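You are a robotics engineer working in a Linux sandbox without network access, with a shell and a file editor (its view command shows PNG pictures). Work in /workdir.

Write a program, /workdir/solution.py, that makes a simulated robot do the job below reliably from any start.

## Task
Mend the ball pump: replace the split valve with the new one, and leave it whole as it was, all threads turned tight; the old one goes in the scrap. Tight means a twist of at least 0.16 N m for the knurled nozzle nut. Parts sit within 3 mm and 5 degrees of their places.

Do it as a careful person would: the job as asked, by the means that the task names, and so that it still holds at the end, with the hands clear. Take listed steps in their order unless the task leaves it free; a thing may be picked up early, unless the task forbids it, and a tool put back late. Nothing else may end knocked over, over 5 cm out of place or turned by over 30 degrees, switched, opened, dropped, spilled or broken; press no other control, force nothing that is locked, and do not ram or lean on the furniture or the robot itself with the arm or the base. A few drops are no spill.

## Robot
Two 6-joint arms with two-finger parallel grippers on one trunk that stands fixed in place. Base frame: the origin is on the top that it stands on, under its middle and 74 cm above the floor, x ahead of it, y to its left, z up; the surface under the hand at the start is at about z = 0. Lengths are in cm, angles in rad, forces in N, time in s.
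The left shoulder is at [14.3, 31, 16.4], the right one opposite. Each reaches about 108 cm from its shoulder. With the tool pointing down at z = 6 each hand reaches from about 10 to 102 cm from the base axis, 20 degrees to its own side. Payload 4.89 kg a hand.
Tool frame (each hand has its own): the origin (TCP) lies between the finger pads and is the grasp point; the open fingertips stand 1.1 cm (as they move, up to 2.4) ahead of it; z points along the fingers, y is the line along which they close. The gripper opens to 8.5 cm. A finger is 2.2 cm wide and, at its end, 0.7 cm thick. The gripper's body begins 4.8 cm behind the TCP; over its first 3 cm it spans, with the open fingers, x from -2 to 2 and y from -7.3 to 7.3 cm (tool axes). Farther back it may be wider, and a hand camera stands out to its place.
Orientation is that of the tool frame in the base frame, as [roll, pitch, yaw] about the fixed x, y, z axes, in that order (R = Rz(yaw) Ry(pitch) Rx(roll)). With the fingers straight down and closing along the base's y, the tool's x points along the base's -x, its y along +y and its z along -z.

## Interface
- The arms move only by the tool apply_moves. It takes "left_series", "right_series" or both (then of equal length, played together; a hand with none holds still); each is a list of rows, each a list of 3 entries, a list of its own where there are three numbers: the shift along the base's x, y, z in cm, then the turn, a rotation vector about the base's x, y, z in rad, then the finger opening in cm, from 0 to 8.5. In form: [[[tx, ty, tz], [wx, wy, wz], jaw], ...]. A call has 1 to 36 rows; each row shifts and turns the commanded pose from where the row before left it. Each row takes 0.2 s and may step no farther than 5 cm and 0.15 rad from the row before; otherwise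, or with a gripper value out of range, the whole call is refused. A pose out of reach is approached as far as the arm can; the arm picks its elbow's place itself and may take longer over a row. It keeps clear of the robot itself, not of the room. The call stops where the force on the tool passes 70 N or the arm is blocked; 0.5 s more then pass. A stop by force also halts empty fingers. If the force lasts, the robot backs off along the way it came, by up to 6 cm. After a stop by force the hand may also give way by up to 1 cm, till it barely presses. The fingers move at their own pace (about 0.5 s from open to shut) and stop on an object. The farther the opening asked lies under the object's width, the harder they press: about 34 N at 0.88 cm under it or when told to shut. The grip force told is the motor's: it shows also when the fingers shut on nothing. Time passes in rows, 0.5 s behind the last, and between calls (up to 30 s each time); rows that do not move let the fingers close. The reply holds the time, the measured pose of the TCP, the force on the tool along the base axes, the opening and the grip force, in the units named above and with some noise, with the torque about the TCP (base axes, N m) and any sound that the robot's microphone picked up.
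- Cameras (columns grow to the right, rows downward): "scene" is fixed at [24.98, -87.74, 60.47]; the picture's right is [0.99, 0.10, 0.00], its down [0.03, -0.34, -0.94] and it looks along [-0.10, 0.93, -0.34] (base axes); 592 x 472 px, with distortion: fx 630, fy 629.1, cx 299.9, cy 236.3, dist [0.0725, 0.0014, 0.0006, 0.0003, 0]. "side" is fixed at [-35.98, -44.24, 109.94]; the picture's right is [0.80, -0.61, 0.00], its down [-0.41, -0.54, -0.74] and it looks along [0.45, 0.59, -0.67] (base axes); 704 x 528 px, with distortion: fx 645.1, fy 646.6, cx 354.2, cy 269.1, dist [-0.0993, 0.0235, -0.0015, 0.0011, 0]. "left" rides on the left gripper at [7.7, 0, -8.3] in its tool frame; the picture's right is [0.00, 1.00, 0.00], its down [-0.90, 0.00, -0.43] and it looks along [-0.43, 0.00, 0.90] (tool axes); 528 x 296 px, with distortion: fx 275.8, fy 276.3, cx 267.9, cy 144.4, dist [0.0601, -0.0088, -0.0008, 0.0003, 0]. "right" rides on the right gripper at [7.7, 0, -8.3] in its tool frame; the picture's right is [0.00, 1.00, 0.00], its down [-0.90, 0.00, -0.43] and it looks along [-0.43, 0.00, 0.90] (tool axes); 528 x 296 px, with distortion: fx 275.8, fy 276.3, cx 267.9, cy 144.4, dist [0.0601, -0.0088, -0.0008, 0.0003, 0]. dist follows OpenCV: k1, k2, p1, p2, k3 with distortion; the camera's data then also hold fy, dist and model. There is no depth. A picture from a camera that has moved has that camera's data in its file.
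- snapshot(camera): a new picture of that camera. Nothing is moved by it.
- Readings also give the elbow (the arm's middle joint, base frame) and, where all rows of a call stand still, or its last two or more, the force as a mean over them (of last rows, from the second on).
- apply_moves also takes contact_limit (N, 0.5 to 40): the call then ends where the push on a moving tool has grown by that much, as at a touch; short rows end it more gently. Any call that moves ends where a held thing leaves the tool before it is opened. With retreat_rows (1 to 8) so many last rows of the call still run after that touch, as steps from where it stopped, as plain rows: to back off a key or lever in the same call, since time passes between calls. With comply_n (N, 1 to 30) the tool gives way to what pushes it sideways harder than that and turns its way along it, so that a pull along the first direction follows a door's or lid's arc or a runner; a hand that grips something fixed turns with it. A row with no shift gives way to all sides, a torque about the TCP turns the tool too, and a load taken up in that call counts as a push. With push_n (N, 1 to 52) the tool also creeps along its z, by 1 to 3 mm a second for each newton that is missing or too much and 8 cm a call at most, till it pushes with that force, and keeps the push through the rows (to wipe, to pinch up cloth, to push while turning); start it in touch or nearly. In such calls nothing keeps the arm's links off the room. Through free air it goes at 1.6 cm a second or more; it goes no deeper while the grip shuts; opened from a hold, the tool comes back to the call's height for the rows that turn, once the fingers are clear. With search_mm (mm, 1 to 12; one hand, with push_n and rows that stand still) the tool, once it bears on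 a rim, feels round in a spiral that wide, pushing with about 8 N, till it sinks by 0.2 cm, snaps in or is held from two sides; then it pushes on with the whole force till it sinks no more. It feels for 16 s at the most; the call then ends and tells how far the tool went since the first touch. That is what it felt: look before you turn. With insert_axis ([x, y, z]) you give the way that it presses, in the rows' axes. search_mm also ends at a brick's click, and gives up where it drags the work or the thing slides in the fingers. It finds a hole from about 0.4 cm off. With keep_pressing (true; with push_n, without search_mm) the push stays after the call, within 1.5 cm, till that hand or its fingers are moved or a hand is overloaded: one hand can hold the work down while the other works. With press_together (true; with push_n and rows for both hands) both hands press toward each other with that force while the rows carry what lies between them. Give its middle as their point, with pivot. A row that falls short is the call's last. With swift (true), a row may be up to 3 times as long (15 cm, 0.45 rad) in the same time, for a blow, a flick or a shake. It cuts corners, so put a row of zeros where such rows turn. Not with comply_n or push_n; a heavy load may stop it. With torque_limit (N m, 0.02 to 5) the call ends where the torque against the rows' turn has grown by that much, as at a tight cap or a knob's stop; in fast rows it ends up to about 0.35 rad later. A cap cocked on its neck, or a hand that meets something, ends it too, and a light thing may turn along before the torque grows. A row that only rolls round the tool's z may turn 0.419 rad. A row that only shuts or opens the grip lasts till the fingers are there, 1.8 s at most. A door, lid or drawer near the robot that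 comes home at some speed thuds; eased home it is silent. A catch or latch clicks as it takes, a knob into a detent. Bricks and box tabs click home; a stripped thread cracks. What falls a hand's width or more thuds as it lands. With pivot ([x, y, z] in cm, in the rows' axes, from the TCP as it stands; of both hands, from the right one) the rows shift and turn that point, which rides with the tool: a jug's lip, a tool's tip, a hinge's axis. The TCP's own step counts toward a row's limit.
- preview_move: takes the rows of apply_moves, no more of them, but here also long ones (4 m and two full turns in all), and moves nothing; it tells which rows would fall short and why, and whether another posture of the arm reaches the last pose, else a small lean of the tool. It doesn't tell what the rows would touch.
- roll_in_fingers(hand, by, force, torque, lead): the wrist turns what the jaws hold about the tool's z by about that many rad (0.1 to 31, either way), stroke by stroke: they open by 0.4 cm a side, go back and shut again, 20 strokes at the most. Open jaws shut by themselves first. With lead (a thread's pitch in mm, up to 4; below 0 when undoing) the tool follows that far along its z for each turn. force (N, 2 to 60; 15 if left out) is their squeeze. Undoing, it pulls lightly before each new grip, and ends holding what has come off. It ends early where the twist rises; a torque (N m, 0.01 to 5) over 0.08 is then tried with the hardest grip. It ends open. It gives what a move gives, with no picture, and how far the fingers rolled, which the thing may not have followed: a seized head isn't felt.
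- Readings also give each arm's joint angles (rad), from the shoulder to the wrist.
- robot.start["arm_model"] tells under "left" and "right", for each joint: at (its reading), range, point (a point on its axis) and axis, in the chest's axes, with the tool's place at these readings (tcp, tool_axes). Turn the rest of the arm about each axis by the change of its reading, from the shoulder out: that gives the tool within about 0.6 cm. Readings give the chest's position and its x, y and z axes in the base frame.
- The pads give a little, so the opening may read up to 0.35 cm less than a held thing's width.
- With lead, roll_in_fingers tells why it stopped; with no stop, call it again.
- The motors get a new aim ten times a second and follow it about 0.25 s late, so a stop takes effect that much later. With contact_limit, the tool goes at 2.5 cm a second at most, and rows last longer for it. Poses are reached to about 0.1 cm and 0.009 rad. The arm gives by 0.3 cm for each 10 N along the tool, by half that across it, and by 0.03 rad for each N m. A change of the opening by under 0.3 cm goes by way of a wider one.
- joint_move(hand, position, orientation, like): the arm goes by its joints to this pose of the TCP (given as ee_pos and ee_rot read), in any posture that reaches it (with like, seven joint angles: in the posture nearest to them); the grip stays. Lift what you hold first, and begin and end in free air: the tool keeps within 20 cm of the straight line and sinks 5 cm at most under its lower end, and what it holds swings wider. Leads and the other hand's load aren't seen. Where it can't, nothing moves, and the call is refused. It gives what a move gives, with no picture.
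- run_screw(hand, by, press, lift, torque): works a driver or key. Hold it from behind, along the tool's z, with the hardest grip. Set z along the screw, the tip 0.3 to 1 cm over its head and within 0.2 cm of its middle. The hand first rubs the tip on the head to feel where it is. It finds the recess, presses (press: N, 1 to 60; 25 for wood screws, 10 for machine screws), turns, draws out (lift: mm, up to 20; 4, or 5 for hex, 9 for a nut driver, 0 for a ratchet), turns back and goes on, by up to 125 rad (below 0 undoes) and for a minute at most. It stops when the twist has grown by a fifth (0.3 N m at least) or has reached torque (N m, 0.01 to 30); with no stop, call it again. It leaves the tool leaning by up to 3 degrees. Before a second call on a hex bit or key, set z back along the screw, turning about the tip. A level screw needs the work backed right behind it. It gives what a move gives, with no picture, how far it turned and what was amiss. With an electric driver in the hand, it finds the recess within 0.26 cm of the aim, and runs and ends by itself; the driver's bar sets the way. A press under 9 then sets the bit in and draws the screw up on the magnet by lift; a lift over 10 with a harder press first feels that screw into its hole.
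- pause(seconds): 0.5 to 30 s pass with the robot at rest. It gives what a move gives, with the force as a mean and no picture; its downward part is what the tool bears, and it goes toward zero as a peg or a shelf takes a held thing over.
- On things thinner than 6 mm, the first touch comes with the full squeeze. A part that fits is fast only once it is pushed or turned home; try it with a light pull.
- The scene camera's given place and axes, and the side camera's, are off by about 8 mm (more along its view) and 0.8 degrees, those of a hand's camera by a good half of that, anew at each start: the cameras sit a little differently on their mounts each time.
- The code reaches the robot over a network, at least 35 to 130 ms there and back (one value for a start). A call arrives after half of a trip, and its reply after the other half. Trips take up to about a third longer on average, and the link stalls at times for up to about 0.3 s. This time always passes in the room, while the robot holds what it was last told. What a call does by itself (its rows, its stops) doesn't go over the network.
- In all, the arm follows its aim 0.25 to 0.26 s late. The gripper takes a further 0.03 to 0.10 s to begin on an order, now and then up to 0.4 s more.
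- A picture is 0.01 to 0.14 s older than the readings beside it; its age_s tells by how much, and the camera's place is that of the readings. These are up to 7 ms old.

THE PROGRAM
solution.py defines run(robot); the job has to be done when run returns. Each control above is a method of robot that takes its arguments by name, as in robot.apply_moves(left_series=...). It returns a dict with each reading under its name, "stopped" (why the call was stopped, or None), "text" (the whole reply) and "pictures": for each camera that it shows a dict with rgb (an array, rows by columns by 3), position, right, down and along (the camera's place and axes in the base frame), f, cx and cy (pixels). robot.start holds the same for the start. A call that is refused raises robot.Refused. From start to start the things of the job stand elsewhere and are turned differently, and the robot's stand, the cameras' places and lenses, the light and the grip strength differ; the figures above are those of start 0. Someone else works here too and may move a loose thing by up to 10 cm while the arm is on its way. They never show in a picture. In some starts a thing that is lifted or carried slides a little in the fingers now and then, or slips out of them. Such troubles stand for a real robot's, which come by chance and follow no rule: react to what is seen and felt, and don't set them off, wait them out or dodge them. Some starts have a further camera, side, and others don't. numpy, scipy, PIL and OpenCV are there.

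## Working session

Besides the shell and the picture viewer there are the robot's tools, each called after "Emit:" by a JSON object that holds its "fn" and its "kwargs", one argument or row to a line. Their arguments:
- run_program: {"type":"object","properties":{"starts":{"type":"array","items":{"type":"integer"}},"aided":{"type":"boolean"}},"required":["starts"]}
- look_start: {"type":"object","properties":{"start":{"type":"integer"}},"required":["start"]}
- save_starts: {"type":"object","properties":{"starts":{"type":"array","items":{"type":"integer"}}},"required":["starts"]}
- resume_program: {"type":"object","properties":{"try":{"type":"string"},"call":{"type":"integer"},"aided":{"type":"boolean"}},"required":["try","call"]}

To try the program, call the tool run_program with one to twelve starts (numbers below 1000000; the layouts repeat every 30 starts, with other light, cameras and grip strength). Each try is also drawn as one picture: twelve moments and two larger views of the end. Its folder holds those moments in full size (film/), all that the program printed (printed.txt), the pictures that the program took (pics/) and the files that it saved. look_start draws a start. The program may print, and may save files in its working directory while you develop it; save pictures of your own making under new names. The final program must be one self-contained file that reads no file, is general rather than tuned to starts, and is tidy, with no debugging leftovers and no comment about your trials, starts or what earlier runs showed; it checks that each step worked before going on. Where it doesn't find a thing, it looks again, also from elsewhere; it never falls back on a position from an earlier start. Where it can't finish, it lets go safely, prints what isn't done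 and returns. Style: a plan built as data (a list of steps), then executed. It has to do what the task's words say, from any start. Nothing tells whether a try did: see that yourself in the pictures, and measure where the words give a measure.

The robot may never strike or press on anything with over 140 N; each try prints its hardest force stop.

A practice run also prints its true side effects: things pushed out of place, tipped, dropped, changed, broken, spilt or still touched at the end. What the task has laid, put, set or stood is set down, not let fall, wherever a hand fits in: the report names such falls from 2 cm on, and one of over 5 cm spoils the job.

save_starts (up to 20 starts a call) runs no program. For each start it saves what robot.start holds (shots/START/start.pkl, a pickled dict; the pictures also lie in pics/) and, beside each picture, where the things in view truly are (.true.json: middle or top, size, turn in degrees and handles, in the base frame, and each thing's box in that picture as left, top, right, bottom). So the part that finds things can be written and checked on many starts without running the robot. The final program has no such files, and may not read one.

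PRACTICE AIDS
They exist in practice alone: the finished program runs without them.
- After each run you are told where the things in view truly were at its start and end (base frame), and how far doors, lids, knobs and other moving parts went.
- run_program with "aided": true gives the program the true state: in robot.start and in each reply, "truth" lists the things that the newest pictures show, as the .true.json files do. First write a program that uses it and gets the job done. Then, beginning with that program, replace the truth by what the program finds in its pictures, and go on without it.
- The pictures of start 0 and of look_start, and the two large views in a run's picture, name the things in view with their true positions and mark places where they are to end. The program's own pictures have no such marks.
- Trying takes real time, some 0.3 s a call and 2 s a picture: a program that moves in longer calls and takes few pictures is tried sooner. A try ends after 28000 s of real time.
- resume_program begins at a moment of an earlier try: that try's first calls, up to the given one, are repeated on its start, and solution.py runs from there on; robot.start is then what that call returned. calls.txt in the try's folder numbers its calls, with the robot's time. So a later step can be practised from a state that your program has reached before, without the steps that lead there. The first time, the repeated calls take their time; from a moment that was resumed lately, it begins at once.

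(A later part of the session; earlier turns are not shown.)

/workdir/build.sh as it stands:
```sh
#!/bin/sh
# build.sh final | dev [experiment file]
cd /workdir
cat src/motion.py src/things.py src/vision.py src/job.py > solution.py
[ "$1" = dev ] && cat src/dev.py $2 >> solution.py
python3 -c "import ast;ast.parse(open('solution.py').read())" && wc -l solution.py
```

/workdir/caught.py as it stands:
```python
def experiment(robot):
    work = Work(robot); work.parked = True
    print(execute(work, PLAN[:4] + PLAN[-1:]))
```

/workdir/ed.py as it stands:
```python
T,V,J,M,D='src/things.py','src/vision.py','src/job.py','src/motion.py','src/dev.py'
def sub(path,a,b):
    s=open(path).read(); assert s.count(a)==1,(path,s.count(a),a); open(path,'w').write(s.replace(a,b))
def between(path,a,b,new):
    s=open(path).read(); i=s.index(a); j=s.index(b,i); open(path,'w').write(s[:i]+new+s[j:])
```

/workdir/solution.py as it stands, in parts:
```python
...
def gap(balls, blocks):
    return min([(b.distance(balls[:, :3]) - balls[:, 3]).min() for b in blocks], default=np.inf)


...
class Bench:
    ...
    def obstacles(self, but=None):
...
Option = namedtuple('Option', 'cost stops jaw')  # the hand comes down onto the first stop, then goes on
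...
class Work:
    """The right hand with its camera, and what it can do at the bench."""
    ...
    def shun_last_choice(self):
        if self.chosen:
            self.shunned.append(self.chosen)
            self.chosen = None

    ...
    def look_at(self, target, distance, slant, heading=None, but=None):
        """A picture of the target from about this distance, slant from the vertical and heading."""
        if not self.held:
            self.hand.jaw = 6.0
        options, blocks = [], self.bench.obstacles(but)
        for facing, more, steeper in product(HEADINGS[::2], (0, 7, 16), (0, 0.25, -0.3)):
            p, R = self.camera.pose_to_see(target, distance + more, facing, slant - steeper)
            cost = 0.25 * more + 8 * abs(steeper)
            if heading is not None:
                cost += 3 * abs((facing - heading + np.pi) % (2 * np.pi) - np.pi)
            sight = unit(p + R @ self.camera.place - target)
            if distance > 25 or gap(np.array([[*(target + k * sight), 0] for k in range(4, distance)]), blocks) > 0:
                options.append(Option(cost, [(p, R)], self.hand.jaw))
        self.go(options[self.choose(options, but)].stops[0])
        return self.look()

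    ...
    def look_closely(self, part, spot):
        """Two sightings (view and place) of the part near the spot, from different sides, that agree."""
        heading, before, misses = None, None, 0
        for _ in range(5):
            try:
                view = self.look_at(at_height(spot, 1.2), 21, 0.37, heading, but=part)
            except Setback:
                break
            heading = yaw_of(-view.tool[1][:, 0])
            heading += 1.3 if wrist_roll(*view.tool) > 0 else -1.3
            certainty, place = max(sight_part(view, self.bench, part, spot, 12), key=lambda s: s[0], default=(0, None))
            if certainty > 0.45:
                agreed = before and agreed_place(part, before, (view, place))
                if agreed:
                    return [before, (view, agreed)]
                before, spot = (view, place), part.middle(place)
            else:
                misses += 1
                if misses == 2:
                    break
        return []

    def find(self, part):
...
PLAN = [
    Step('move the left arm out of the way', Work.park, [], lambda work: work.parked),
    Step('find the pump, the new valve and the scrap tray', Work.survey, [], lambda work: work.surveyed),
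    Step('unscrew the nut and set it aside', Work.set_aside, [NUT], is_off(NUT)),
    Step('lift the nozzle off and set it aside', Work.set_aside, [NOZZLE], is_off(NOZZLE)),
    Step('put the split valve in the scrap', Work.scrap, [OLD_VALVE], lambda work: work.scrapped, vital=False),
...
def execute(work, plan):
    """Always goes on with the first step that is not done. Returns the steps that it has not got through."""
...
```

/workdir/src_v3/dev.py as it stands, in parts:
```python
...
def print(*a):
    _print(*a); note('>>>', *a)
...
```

View /workdir/v/a.png

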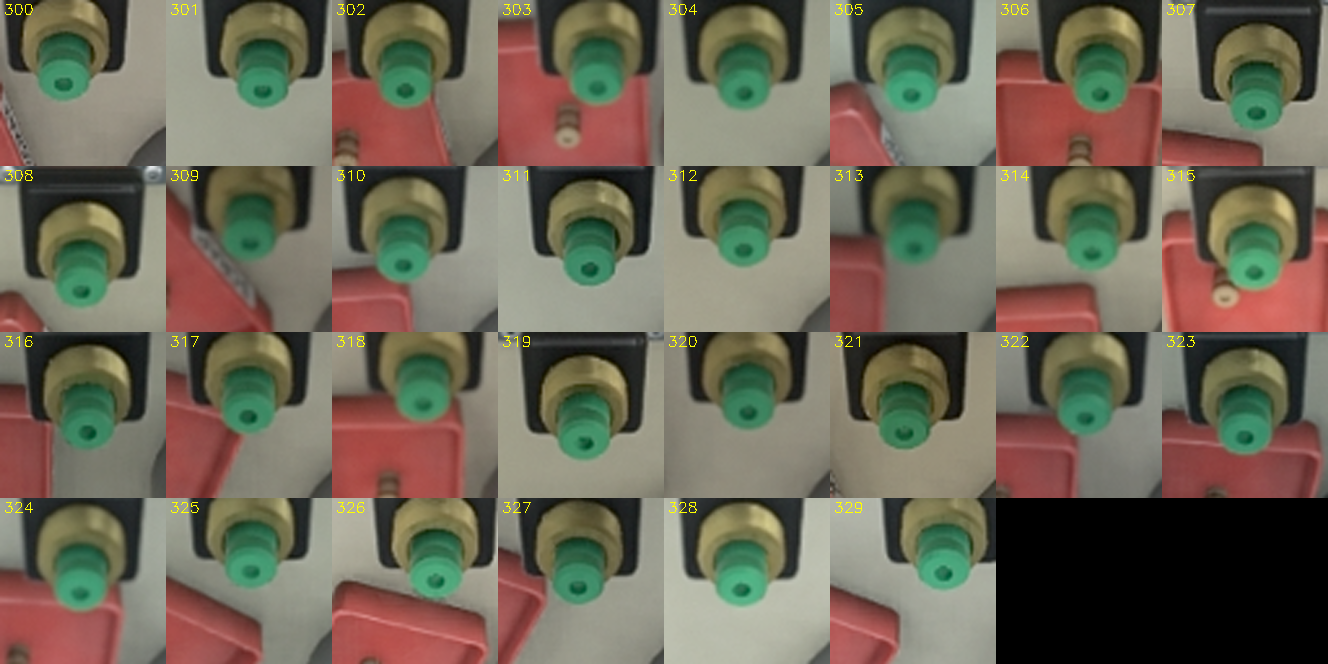

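View /workdir/v/s323_0.png

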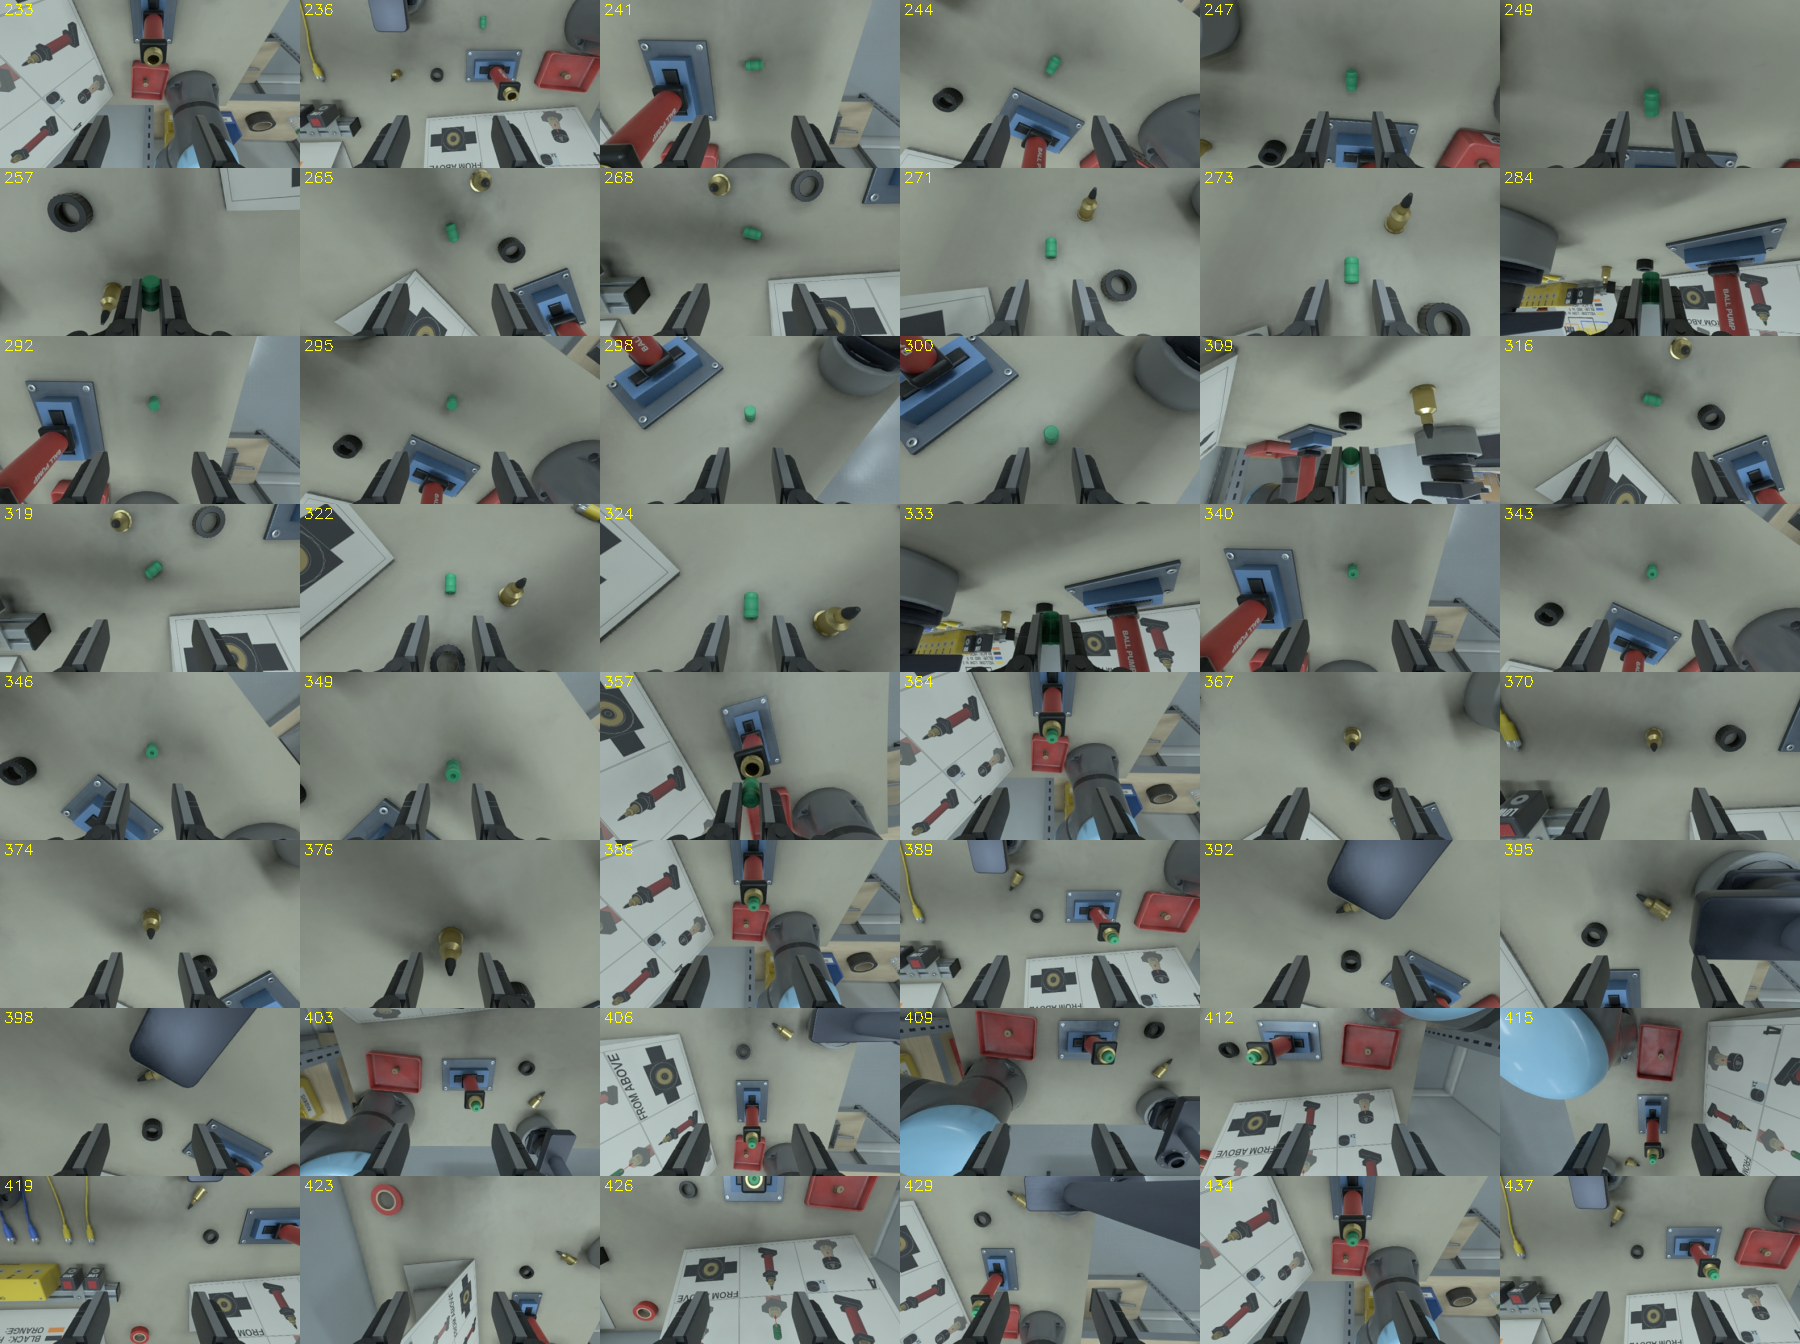

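```bash
cd /workdir && cp solution.py solution_final_039.py.bak && rm -rf src_v4 && cp -r src src_v4 && python3 - <<'E'
from ed import *
sub(J,'''            if distance > 25 or gap(np.array([[*(target + k * sight), 0] for k in range(4, distance)]), blocks) > 0:
                options.append(Option(cost, [(p, R)], self.hand.jaw))
''','''            free = gap(np.array([[*(target + k * sight), 0] for k in range(4, distance)]), blocks) if near else np.inf
            if free > 0:
                options.append(Option(cost + 3 * max(0, 1.5 - free), [(p, R)], self.hand.jaw))
''')
sub(J,'''        options, blocks = [], self.bench.obstacles(but)
        for facing,''','''        options, blocks, near = [], self.bench.obstacles(but), distance < 25
        for facing,''')
sub(J,'''                misses += 1
                if misses == 2:
                    break
''','''                misses += 1
                self.shun_last_choice()
                if misses == 2 and not before:
                    break
''')
open('x323.py','w').write('''
def experiment(robot):
    work = Work(robot); work.parked = work.scrapped = True
    print(execute(work, PLAN))
''')
E
grep -n "snapshot" runs/039_start323/calls.txt | sed -n 80,86p; python3 - <<'E'
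import glob
fs=sorted(glob.glob('/workdir/runs/039_start323/pics/*_right.png'))
print([(i,f[-13:-10]) for i,f in enumerate(fs) if f[-13:-10] in ('376','386','389')])
E
./build.sh dev x323.py
```

```text
348:348 706.7 s snapshot
351:351 712.5 s snapshot
354:354 717.8 s snapshot
357:357 721.4 s snapshot
360:360 726.2 s snapshot
364:364 735.4 s snapshot
367:367 741.0 s snapshot
[(79, '376'), (80, '386'), (81, '389')]
1780 solution.py
```

```bash
cd /workdir && ls && md5sum solution.py solution_final_039.py.bak && cat build.sh && cat x323.py && diff -r src src_v4
```

```text
ba.py
build.sh
cases.pkl
caught.py
cols.pkl
cols.py
crop.py
cyc.py
drop.py
e1.py
e10.py
e11.py
e12.py
e13.py
e14.py
e15.py
e16.py
e17.py
e2.py
e3.py
e4.py
e5.py
e6.py
e7.py
e8.py
e9.py
ed.py
flip.py
flipv.py
geo.py
lib.py
lib0.py
logs.py
mont.py
pics
prof.py
ref.pkl
ref.py
ref2.pkl
ref2.py
routes.pkl
runs
shots
show.py
solution.py
solution_final_027.py.bak
solution_final_039.py.bak
src
src_v1
src_v2
src_v3
src_v4
stall.py
start0
t.py
t1.py
t10.py
t11.py
t12.py
t13.py
t14.py
t15.py
t16.py
t17.py
t18.py
t19.py
t2.py
t20.py
t21.py
t22.py
t23.py
t24.py
t25.py
t26.py
t27.py
t28.py
t3.py
t4.py
t5.py
t6.py
t7.py
t8.py
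t9.py
tab.py
v
valve_views.pkl
x1.py
x27.py
x323.py
733bb3081731ead2fd18e461461f257f  solution.py
c2fec7105ab6ae63e6eadb2a1772c026  solution_final_039.py.bak
#!/bin/sh
# build.sh final | dev [experiment file]
cd /workdir
cat src/motion.py src/things.py src/vision.py src/job.py > solution.py
[ "$1" = dev ] && cat src/dev.py $2 >> solution.py
python3 -c "import ast;ast.parse(open('solution.py').read())" && wc -l solution.py

def experiment(robot):
    work = Work(robot); work.parked = work.scrapped = True
    print(execute(work, PLAN))
diff -r src/job.py src_v4/job.py
182c182
<         options, blocks, near = [], self.bench.obstacles(but), distance < 25
---
>         options, blocks = [], self.bench.obstacles(but)
189,191c189,190
<             free = gap(np.array([[*(target + k * sight), 0] for k in range(4, distance)]), blocks) if near else np.inf
<             if free > 0:
<                 options.append(Option(cost + 3 * max(0, 1.5 - free), [(p, R)], self.hand.jaw))
---
>             if distance > 25 or gap(np.array([[*(target + k * sight), 0] for k in range(4, distance)]), blocks) > 0:
>                 options.append(Option(cost, [(p, R)], self.hand.jaw))
242,243c241
<                 self.shun_last_choice()
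<                 if misses == 2 and not before:
---
>                 if misses == 2:
```

```bash
cd /workdir && sed -n 165,275p src/job.py
```

```text
    def shun_last_choice(self):
        if self.chosen:
            self.shunned.append(self.chosen)
            self.chosen = None

    # ---- looking

    def look(self):
        picture = self.robot.snapshot(camera='right')['pictures']['right']
        self.camera = self.camera or Camera(picture, self.hand.pose)
        return View(self.camera, picture['rgb'], self.hand.pose, float(self.hand.reading('width')))

    def look_at(self, target, distance, slant, heading=None, but=None):
        """A picture of the target from about this distance, slant from the vertical and heading."""
        if not self.held:
            self.hand.jaw = 6.0
        options, blocks, near = [], self.bench.obstacles(but), distance < 25
        for facing, more, steeper in product(HEADINGS[::2], (0, 7, 16), (0, 0.25, -0.3)):
            p, R = self.camera.pose_to_see(target, distance + more, facing, slant - steeper)
            cost = 0.25 * more + 8 * abs(steeper)
            if heading is not None:
                cost += 3 * abs((facing - heading + np.pi) % (2 * np.pi) - np.pi)
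            sight = unit(p + R @ self.camera.place - target)
            free = gap(np.array([[*(target + k * sight), 0] for k in range(4, distance)]), blocks) if near else np.inf
            if free > 0:
                options.append(Option(cost + 3 * max(0, 1.5 - free), [(p, R)], self.hand.jaw))
        self.go(options[self.choose(options, but)].stops[0])
        return self.look()

    def inspect(self):
        """Sees what is on the pump and how high it sits."""
        bench = self.bench
        valve = [part for part in bench.stack if part in (OLD_VALVE, NEW_VALVE)]
        stacks = [valve + [NOZZLE, NUT], [OLD_VALVE], [NEW_VALVE], valve + [NOZZLE], []]
        for heading in (np.pi / 2, np.pi, 0):
            known, bench.stack = bench.stack, valve + [NOZZLE, NUT]
            try:
                view = self.look_at(at_height(bench.pump, 16), 19, 0.7, heading)
            finally:
                bench.stack = known
            for stack in stacks:
                pump, lift, certainty = sight_pump(view, bench, stack)
                if certainty > 0.5 and -0.5 < lift < 2.6 and apart(pump, bench.plate[0]) < 1.5:
                    bench.pump, bench.stack, bench.lift = pump, stack, lift
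                    bench.loose = {part: place for part, place in bench.loose.items() if part not in stack}
                    return
        raise Setback('the top of the pump does not look as it should')

    def sweep(self):
        """Pictures of the whole table, one after another, from several sides."""
        middle = self.bench.plate[0]
        for x, y, heading in ((0, -10, 0), (0, 4, np.pi), (0, -8, np.pi / 2), (-8, 8, np.pi), (8, 14, 0),
                              (0, 12, -np.pi / 2), (4, -28, 0), (22, -22, np.pi / 2), (14, 0, 0), (-14, -8, np.pi / 2)):
            try:
                yield self.look_at(middle + [x, y, 0], 40, 0.35, heading)
            except Setback:
                continue

    def look_closely(self, part, spot):
        """Two sightings (view and place) of the part near the spot, from different sides, that agree."""
        heading, before, misses = None, None, 0
        for _ in range(5):
            try:
                view = self.look_at(at_height(spot, 1.2), 21, 0.37, heading, but=part)
            except Setback:
                break
            heading = yaw_of(-view.tool[1][:, 0])
            heading += 1.3 if wrist_roll(*view.tool) > 0 else -1.3
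            certainty, place = max(sight_part(view, self.bench, part, spot, 12), key=lambda s: s[0], default=(0, None))
            if certainty > 0.45:
                agreed = before and agreed_place(part, before, (view, place))
                if agreed:
                    return [before, (view, agreed)]
                before, spot = (view, place), part.middle(place)
            else:
                misses += 1
                self.shun_last_choice()
                if misses == 2 and not before:
                    break
        return []

    def find(self, part):
        """Looks for a loose part where it was last seen, then round the pump, then wherever it may have rolled."""
        last, views, tried = self.bench.loose.pop(part, None), [], []

        def leads():
            for view in self.sweep():
                views.append(view)
                yield from leads_in([view], self.bench, part, WORKING_RANGE)[:2]
            yield from leads_in(views, self.bench, part, ROLLING_RANGE)[:12]

        for lead in chain([last] if last else [], leads()):
            spot = part.middle(lead)
            if any(apart(spot, other) < 2 for other in tried):
                continue
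            if lead is not last:
                tried.append(spot)
            sightings = self.look_closely(part, spot)
            if sightings:
                place = sightings[-1][1]
                if part is NEW_VALVE and posture(place) == 'upright':
                    wrong_way = not any(shows_dimple(*sighting) for sighting in sightings)
                else:  # where the ends look alike, it is taken to point as it did
                    wrong_way = last and part is not NOZZLE and place.axis @ last.axis < -0.7
                self.bench.loose[part] = part.reversed(place) if wrong_way else place
                return self.bench.loose[part]
        raise Setback(f'the {part.name} is nowhere to be seen')

    def find_tray(self):
        def views():
```

Emit:
{"fn": "resume_program", "kwargs": {
  "try": "runs/039_start323",
  "call": 348,
  "aided": true
}}

```text
start 323: the program ran to its end; ended at 1033 s after 137 calls; force stops 0; side effects: none; picture: runs/040_start323/film.png
truly, at the start (base frame, cm): valve middle [22.7, 25.0, 1.2], turned 161.0 degrees; pump nozzle middle [17.0, 20.0, 17.3], turned -90.0 degrees; knurled nozzle nut middle [17.0, 20.0, 14.8], turned -90.0 degrees; scrap top [17.9, 37.5, 0.4], turned -96.0 degrees; ream of paper middle [-5.0, 84.8, 38.3], turned 2.0 degrees; wiring chart middle [51.4, -45.0, 13.3], turned -90.0 degrees; insulating tape middle [53.0, -12.0, 1.0], turned -90.0 degrees; yellow plug middle [18.9, -28.2, 0.7], turned -90.0 degrees; yellow plug middle [18.9, -22.8, 0.7], turned -90.0 degrees; blue plug middle [18.9, -35.8, 0.7], turned -90.0 degrees
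truly, at the end (base frame, cm): valve middle [17.0, 20.0, 14.8], turned -77.0 degrees; pump nozzle middle [17.0, 20.0, 17.3], turned 17.0 degrees; knurled nozzle nut middle [17.0, 20.0, 14.8], turned -149.0 degrees; split valve middle [18.7, 37.3, 1.6], turned 11.0 degrees; scrap top [18.0, 37.5, 0.4], turned -96.0 degrees; ream of paper middle [-5.0, 84.8, 38.3], turned 2.0 degrees; leaflet middle [40.4, 24.3, 13.3], turned -84.0 degrees; insulating tape middle [53.0, -12.0, 1.0], turned -90.0 degrees
[]
```

```bash
cd /workdir && cat runs/040*/out.txt | cut -c1-220 | head -120; cat runs/039_start323/printed.txt
```

```text
 706.7 STEP find the pump, the new valve and the scrap tray
 712.7   PIC 0 survey<g [19.88 17.95 39.9 ] | split valve [18.7, 37.3, 1.6] t0 | nozzle [10.7, 1.4, 0.9] t96 | nozzle nut [19.0, 6.1, 0.9] t0
 712.7   find_plate  -> [[17.49 19.76  0.  ], 1.58] (0.1s)
 715.4   PIC 1 survey<g [12.41 19.91 31.56] | split valve [18.7, 37.3, 1.6] t0 | nozzle [10.7, 1.4, 0.9] t96 | nozzle nut [19.0, 6.1, 0.9] t0
 720.3   PIC 2 survey<g [17.3   9.58 31.34] | split valve [18.7, 37.3, 1.6] t0 | nozzle [10.7, 1.4, 0.9] t96 | nozzle nut [19.0, 6.1, 0.9] t0
 724.8   PIC 3 survey<g [22.59 19.6  31.45] | split valve [18.7, 37.3, 1.6] t0 | nozzle [10.7, 1.4, 0.9] t96 | nozzle nut [19.0, 6.1, 0.9] t0
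 728.3   PIC 4 survey<g [17.7  19.93 31.88] | split valve [18.7, 37.3, 1.6] t0 | nozzle [10.7, 1.4, 0.9] t96 | nozzle nut [19.0, 6.1, 0.9] t0
 728.3   calibrate [[, #], [, #], [, #], [, #]] [17.49 19.76  0.  ] 1.58 -> [[16.98 19.95  0.  ], 1.57, 0.09] (0.0s)
 728.3   find_leaflet [16.98 19.95  0.  ] -> [[31.1  20.57  0.  ], 0.10, 55.46] (0.1s)
 728.3   choose cost 0.00 heading -3.14 lean 0.16 jaw 6.0 room 5.2
 733.2   PIC 5 look_at<survey [22.5  20.14 20.38] | split valve [18.7, 37.3, 1.6] t0 | nozzle [10.7, 1.4, 0.9] t96 | nozzle nut [19.0, 6.1, 0.9] t0
 733.2   choose cost 0.00 heading 1.57 lean 0.26 jaw 6.0 room 6.7
 738.0   PIC 6 look_at<survey [17.13 12.35 19.83] | nozzle [10.7, 1.4, 0.9] t96 | nozzle nut [19.0, 6.1, 0.9] t0
 738.0   choose cost 0.00 heading 0.00 lean 0.16 jaw 6.0 room 5.2
 743.3   PIC 7 look_at<survey [11.34 19.83 20.41] | split valve [18.7, 37.3, 1.6] t0 | nozzle [10.7, 1.4, 0.9] t96 | nozzle nut [19.0, 6.1, 0.9] t0
 743.3   calibrate [[, #], [, #], [, #], [, #]] [16.98 19.95  0.  ] 1.57 -> [[16.97 19.96  0.  ], 1.57, 0.13] (0.1s)
 743.3   inspect
 743.3     choose cost 0.22 heading 1.57 lean 0.35 jaw 6.0 room 8.6
 749.0     PIC 8 look_at<inspect [17.11 17.5  26.59] | split valve [18.7, 37.3, 1.6] t0 | nozzle [10.7, 1.4, 0.9] t96 | nozzle nut [19.0, 6.1, 0.9] t0
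 749.0     sight_pump  [split valve, nozzle, nozzle nut] -> [[16.97 19.6   0.  ], -2.07, 0.39610144] (0.8s)
 749.0     sight_pump  [split valve] -> [[16.98 19.85  0.  ], -1.12, -1.0] (0.2s)
 749.0     sight_pump  [new valve] -> [[16.97 19.84  0.  ], -0.08, 0.9078262] (0.2s)
 749.0   find_tray  -> [[17.96 37.57  0.  ], 1.47] (0.0s)
 749.0 STEP put the nozzle back
 749.0   pick_up nozzle
 749.0     find nozzle
 749.0       choose cost 0.00 heading 0.00 lean 0.00 jaw 6.0 room 9.5
 755.2       PIC 9 look_at<sweep [11.21  9.81 30.63] | split valve [18.7, 37.3, 1.6] t0 | nozzle [10.7, 1.4, 0.9] t96 | nozzle nut [19.0, 6.1, 0.9] t0
 755.2         sight_part  nozzle [16.97 19.84  0.  ] 36 -> [[0.7882832, Place([8.61 2.77 1.15] [ 0.84 -0.54 -0.11])]] (1.2s)
 755.2       leads_in  nozzle 36 -> [Place([8.61 2.77 1.15] [ 0.84 -0.54 -0.11])] (1.2s)
 755.2       choose cost 0.00 heading -3.67 lean 0.02 jaw 6.0 room 2.6
 765.6       PIC 10 look_at<look_closely [10.38  1.74 13.96] | nozzle [10.7, 1.4, 0.9] t96 | nozzle nut [19.0, 6.1, 0.9] t0
 765.6       sight_part  nozzle [10.66  1.46  0.88] 12 -> [[0.8932874, Place([8.63 2.73 1.15] [ 0.84 -0.54 -0.11])]] (1.2s)
 765.6       choose cost 0.77 heading 1.57 lean 0.02 jaw 6.0 room 2.1
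 770.3       PIC 11 look_at<look_closely [10.75  1.78 13.97] | nozzle [10.7, 1.4, 0.9] t96 | nozzle nut [19.0, 6.1, 0.9] t0
 770.3       sight_part  nozzle [10.68  1.41  0.88] 12 -> [[0.8855737, Place([8.56 2.67 1.15] [ 0.84 -0.54 -0.11])]] (1.1s)
 770.3     choose cost 0.00 heading -0.57 lean -0.87 jaw 4.1 room 2.9
 778.5     PIC 12 pick_up<g [15.97 -2.16  7.64] | nozzle [10.7, 1.4, 0.9] t96 | nozzle nut [19.0, 6.1, 0.9] t0
 778.5     check_place  nozzle Place([8.56 2.67 1.15] [ 0.84 -0.54 -0.11]) -> Place([8.46 2.82 1.15] [ 0.84 -0.54 -0.11]) (0.2s)
 780.1     PIC 13 pick_up<g [12.84 -0.04  4.65] | nozzle [10.7, 1.4, 0.9] t96 | nozzle nut [19.0, 6.1, 0.9] t0
 780.1     check_place  nozzle Place([8.46 2.82 1.15] [ 0.84 -0.54 -0.11]) -> Place([8.46 2.82 1.15] [ 0.84 -0.54 -0.11]) (0.1s)
 784.2     hold nozzle [0.72 0.   3.09] lean 0.81 w 1.9 err [ 0.12 -0.08  0.18]
 786.7   set_down
 786.7     choose cost 0.00 heading -4.45 lean 0.81 jaw 4.1 room 2.3
 794.7     PIC 14 check_hold<g [19.3   4.37  8.58] | split valve [18.7, 37.3, 1.6] t0 | nozzle [18.9, 6.0, 8.6] t1 | nozzle nut [19.0, 6.1, 0.9] t0
 794.7     hold nozzle [0.72 0.   3.09] lean 0.81 w 1.9 err [0.11 0.04 0.2 ]
 794.7     is_bare [18.97  5.96  0.  ] [#] -> False (0.0s)
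 794.7     choose cost 0.00 heading -4.45 lean 0.81 jaw 4.1 room 2.3
 797.3     PIC 15 check_hold<g [23.25  0.29  8.7 ] | nozzle [22.8, 1.9, 8.7] t1 | nozzle nut [19.0, 6.1, 0.9] t0
 797.3     hold nozzle [0.72 0.   3.06] lean 0.81 w 1.9 err [ 0.09 -0.01  0.17]
 797.3     is_bare [22.97  1.96  0.  ] [#] -> True (0.0s)
 797.3     lower [23.42  0.29  2.62] #
 801.9       touch True [23.49  0.3   2.5 ] foot [23.05  1.98 -0.12]
 801.9       let_go
 805.3   pick_up nozzle
 805.3     find nozzle
 805.3       choose cost 0.00 heading 1.05 lean 0.02 jaw 6.0 room 11.4
 809.5       PIC 16 look_at<look_closely [23.33  2.29 13.95] | nozzle [23.1, 2.0, 2.5] t0 | nozzle nut [19.0, 6.1, 0.9] t0
 809.5       sight_part  nozzle [23.05  1.98  2.33] 12 -> [[0.86176926, Place([22.99  1.87  0.  ] [0. 0. 1.])]] (1.1s)
 809.5       choose cost 0.74 heading 0.00 lean 0.02 jaw 6.0 room 11.5
 814.1       PIC 17 look_at<look_closely [23.32  1.82 13.98] | nozzle [23.1, 2.0, 2.5] t0 | nozzle nut [19.0, 6.1, 0.9] t0
 814.1       sight_part  nozzle [22.99  1.87  2.45] 12 -> [[0.86604774, Place([23.02  1.96  0.  ] [0. 0. 1.])]] (1.2s)
 814.1     choose cost 0.00 heading 0.79 lean -0.00 jaw 4.1 room 4.8
 818.6     PIC 18 pick_up<g [23.06  2.01 10.81] | nozzle [23.1, 2.0, 2.5] t0 | nozzle nut [19.0, 6.1, 0.9] t0
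 818.6     check_place  nozzle Place([23.02  1.96  0.  ] [0. 0. 1.]) -> Place([23.01  1.87  0.  ] [0. 0. 1.]) (0.1s)
 820.1     PIC 19 pick_up<g [22.9   1.95  6.15] | nozzle [23.1, 2.0, 2.5] t0 | nozzle nut [19.0, 6.1, 0.9] t0
 820.1     check_place  nozzle Place([23.01  1.87  0.  ] [0. 0. 1.]) -> Place([22.97  1.89  0.  ] [0. 0. 1.]) (0.1s)
 824.4     hold nozzle [-0.    0.    2.77] lean -0.00 w 1.91 err [ 0.17 -0.05  0.05]
 826.9   choose cost 0.00 heading 1.31 lean -0.00 jaw 3.3 room 2.6
 831.1   PIC 20 check_hold<g [16.95 19.85 21.77] | nozzle nut [19.0, 6.1, 0.9] t0
 831.1   hold nozzle [-0.    0.    2.87] lean -0.00 w 1.91 err [0.16 0.01 0.15]
 831.1   sight_pump  [new valve] [#] -> [[16.93 19.83  0.  ], 0.00, 0.96547014] (0.1s)
 836.5   touch True [16.94 19.8  17.54] foot [16.94 19.79 14.67]
 836.5   let_go
 839.9   inspect
 839.9     choose cost 0.22 heading 1.57 lean 0.35 jaw 6.0 room 8.6
 842.2     PIC 21 look_at<inspect [17.06 17.38 26.67] | split valve [18.7, 37.3, 1.6] t0 | nozzle nut [19.0, 6.1, 0.9] t0
 842.2     sight_pump  [new valve, nozzle, nozzle nut] -> [[16.99 19.71  0.  ], -2.25, 0.39982313] (0.9s)
 842.2     sight_pump  [split valve] -> [[16.99 19.86  0.  ], -1.10, -0.99997425] (0.2s)
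 842.2     sight_pump  [new valve] -> [[16.99 19.86  0.  ], -1.10, -1.0] (0.2s)
 842.2     sight_pump  [new valve, nozzle] -> [[16.99 19.86  0.  ], -0.18, 0.8503662] (0.4s)
 842.2 STEP put the nut back
 842.2   pick_up nozzle nut
 842.2     find nozzle nut
 842.2       choose cost 0.00 heading 0.00 lean 0.00 jaw 6.0 room 9.5
 848.9       PIC 22 look_at<sweep [11.24  9.81 30.54] | split valve [18.7, 37.3, 1.6] t0 | nozzle nut [19.0, 6.1, 0.9] t0
 848.9         sight_part  nozzle nut [16.99 19.86  0.  ] 36 -> [[0.00, Place([15.36 20.49  2.22] [ 0.83 -0.56  0.  ])], [0.11, Place([11.53 40.19  1.62] [0.99 0.16 0.  ])], [0.7698765, Place([19.06  6.17  0.  ] [0. 0. 1
 848.9       leads_in  nozzle nut 36 -> [Place([19.06  6.17  0.  ] [0. 0. 1.])] (1.4s)
 848.9       choose cost 0.00 heading 1.05 lean 0.02 jaw 6.0 room 7.8
 856.0       PIC 23 look_at<look_closely [19.31  6.5  13.99] | nozzle nut [19.0, 6.1, 0.9] t0
 856.0       sight_part  nozzle nut [19.06  6.17  0.9 ] 12 -> [[0.85990876, Place([19.02  6.04  0.  ] [0. 0. 1.])], [0.00, Place([15.46 16.47  4.22] [1. 0. 0.])]] (0.7s)
 856.0       choose cost 0.74 heading 0.00 lean 0.02 jaw 6.0 room 6.3
 860.4       PIC 24 look_at<look_closely [19.45  5.96 13.99] | nozzle nut [19.0, 6.1, 0.9] t0
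 860.4       sight_part  nozzle nut [19.02  6.04  0.9 ] 12 -> [[0.00, Place([17.13 17.04  4.22] [-0.83  0.55  0.  ])], [0.8790169, Place([18.98  6.15  0.  ] [0. 0. 1.])]] (0.7s)
 860.4     choose cost 0.00 heading 1.05 lean -0.00 jaw 5.0 room 4.5
 865.0     PIC 25 pick_up<g [19.06  6.1  10.56] | nozzle nut [19.0, 6.1, 0.9] t0
 865.0     check_place  nozzle nut Place([18.98  6.15  0.  ] [0. 0. 1.]) -> Place([19.02  6.04  0.  ] [0. 0. 1.]) (0.1s)
 866.5     PIC 26 pick_up<g [19.08  6.13  5.87] | nozzle nut [19.0, 6.1, 0.9] t0
 866.5     check_place  nozzle nut Place([19.02  6.04  0.  ] [0. 0. 1.]) -> Place([19.    6.02  0.  ] [0. 0. 1.]) (0.0s)
 870.5     hold nozzle nut [ 0.02 -0.    2.68] lean -0.01 w 3.27 err [ 0.07 -0.03  0.  ]
 873.1   choose cost 0.00 heading 1.31 lean -0.01 jaw 4.2 room 0.4
 878.4   PIC 27 check_hold<g [17.02 19.9  25.17]
 878.4   hold nozzle nut [0.02 0.   2.76] lean -0.01 w 3.27 err [ 0.11 -0.06  0.09]
 878.4   sight_pump  [new valve, nozzle] [#] -> [[16.99 19.88  0.  ], 0.00, 0.87437034] (0.1s)
 887.6   touch True [16.99 19.9  18.59] foot [16.98 19.87 15.83]
 891.4   feel [16.99 19.92 17.04]  it sank and bears again, or is held from two sides; the commanded pose is now the measured one
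 891.4   let_go
 894.7   inspect
 894.7     choose cost 0.22 heading 1.57 lean 0.35 jaw 6.0 room 8.6
 897.1     PIC 28 look_at<inspect [17.09 17.48 26.65] | split valve [18.7, 37.3, 1.6] t0
 897.1     sight_pump  [new valve, nozzle, nozzle nut] -> [[17.02 19.94  0.  ], 0.28, 0.8396142] (0.6s)
 897.1 STEP turn the nut tight
 897.1   choose cost 0.00 heading 1.31 lean -0.00 jaw 5.0 room 0.8
 900.2   PIC 29 reach_on_pump<tighten [16.96 19.84 21.33] | split valve [18.7, 37.3, 1.6] t0
 900.2   sight_pump  [new valve, nozzle, nozzle nut] -> [[16.98 19.91  0.  ], 0.25, 0.8043361] (0.4s)
 906.6   touch True [17.05 19.98 16.75] foot [17.05 19.96 13.99]
 948.1   roll 12.008 [17.05 19.97 16.52] 4.93 
 992.4   roll 6.528 [17.15 20.11 16.52] 5.02 the twist at the wrist rose to the torque asked for
 992.4   let_go
 995.7   inspect
Setback: the new valve has slipped out of the fingers.
Setback: the nozzle has slipped out of the fingers.
Setback: the nozzle is nowhere to be seen.
Setback: the nozzle is nowhere to be seen.
The pump is mended and the split valve is in the scrap.
```

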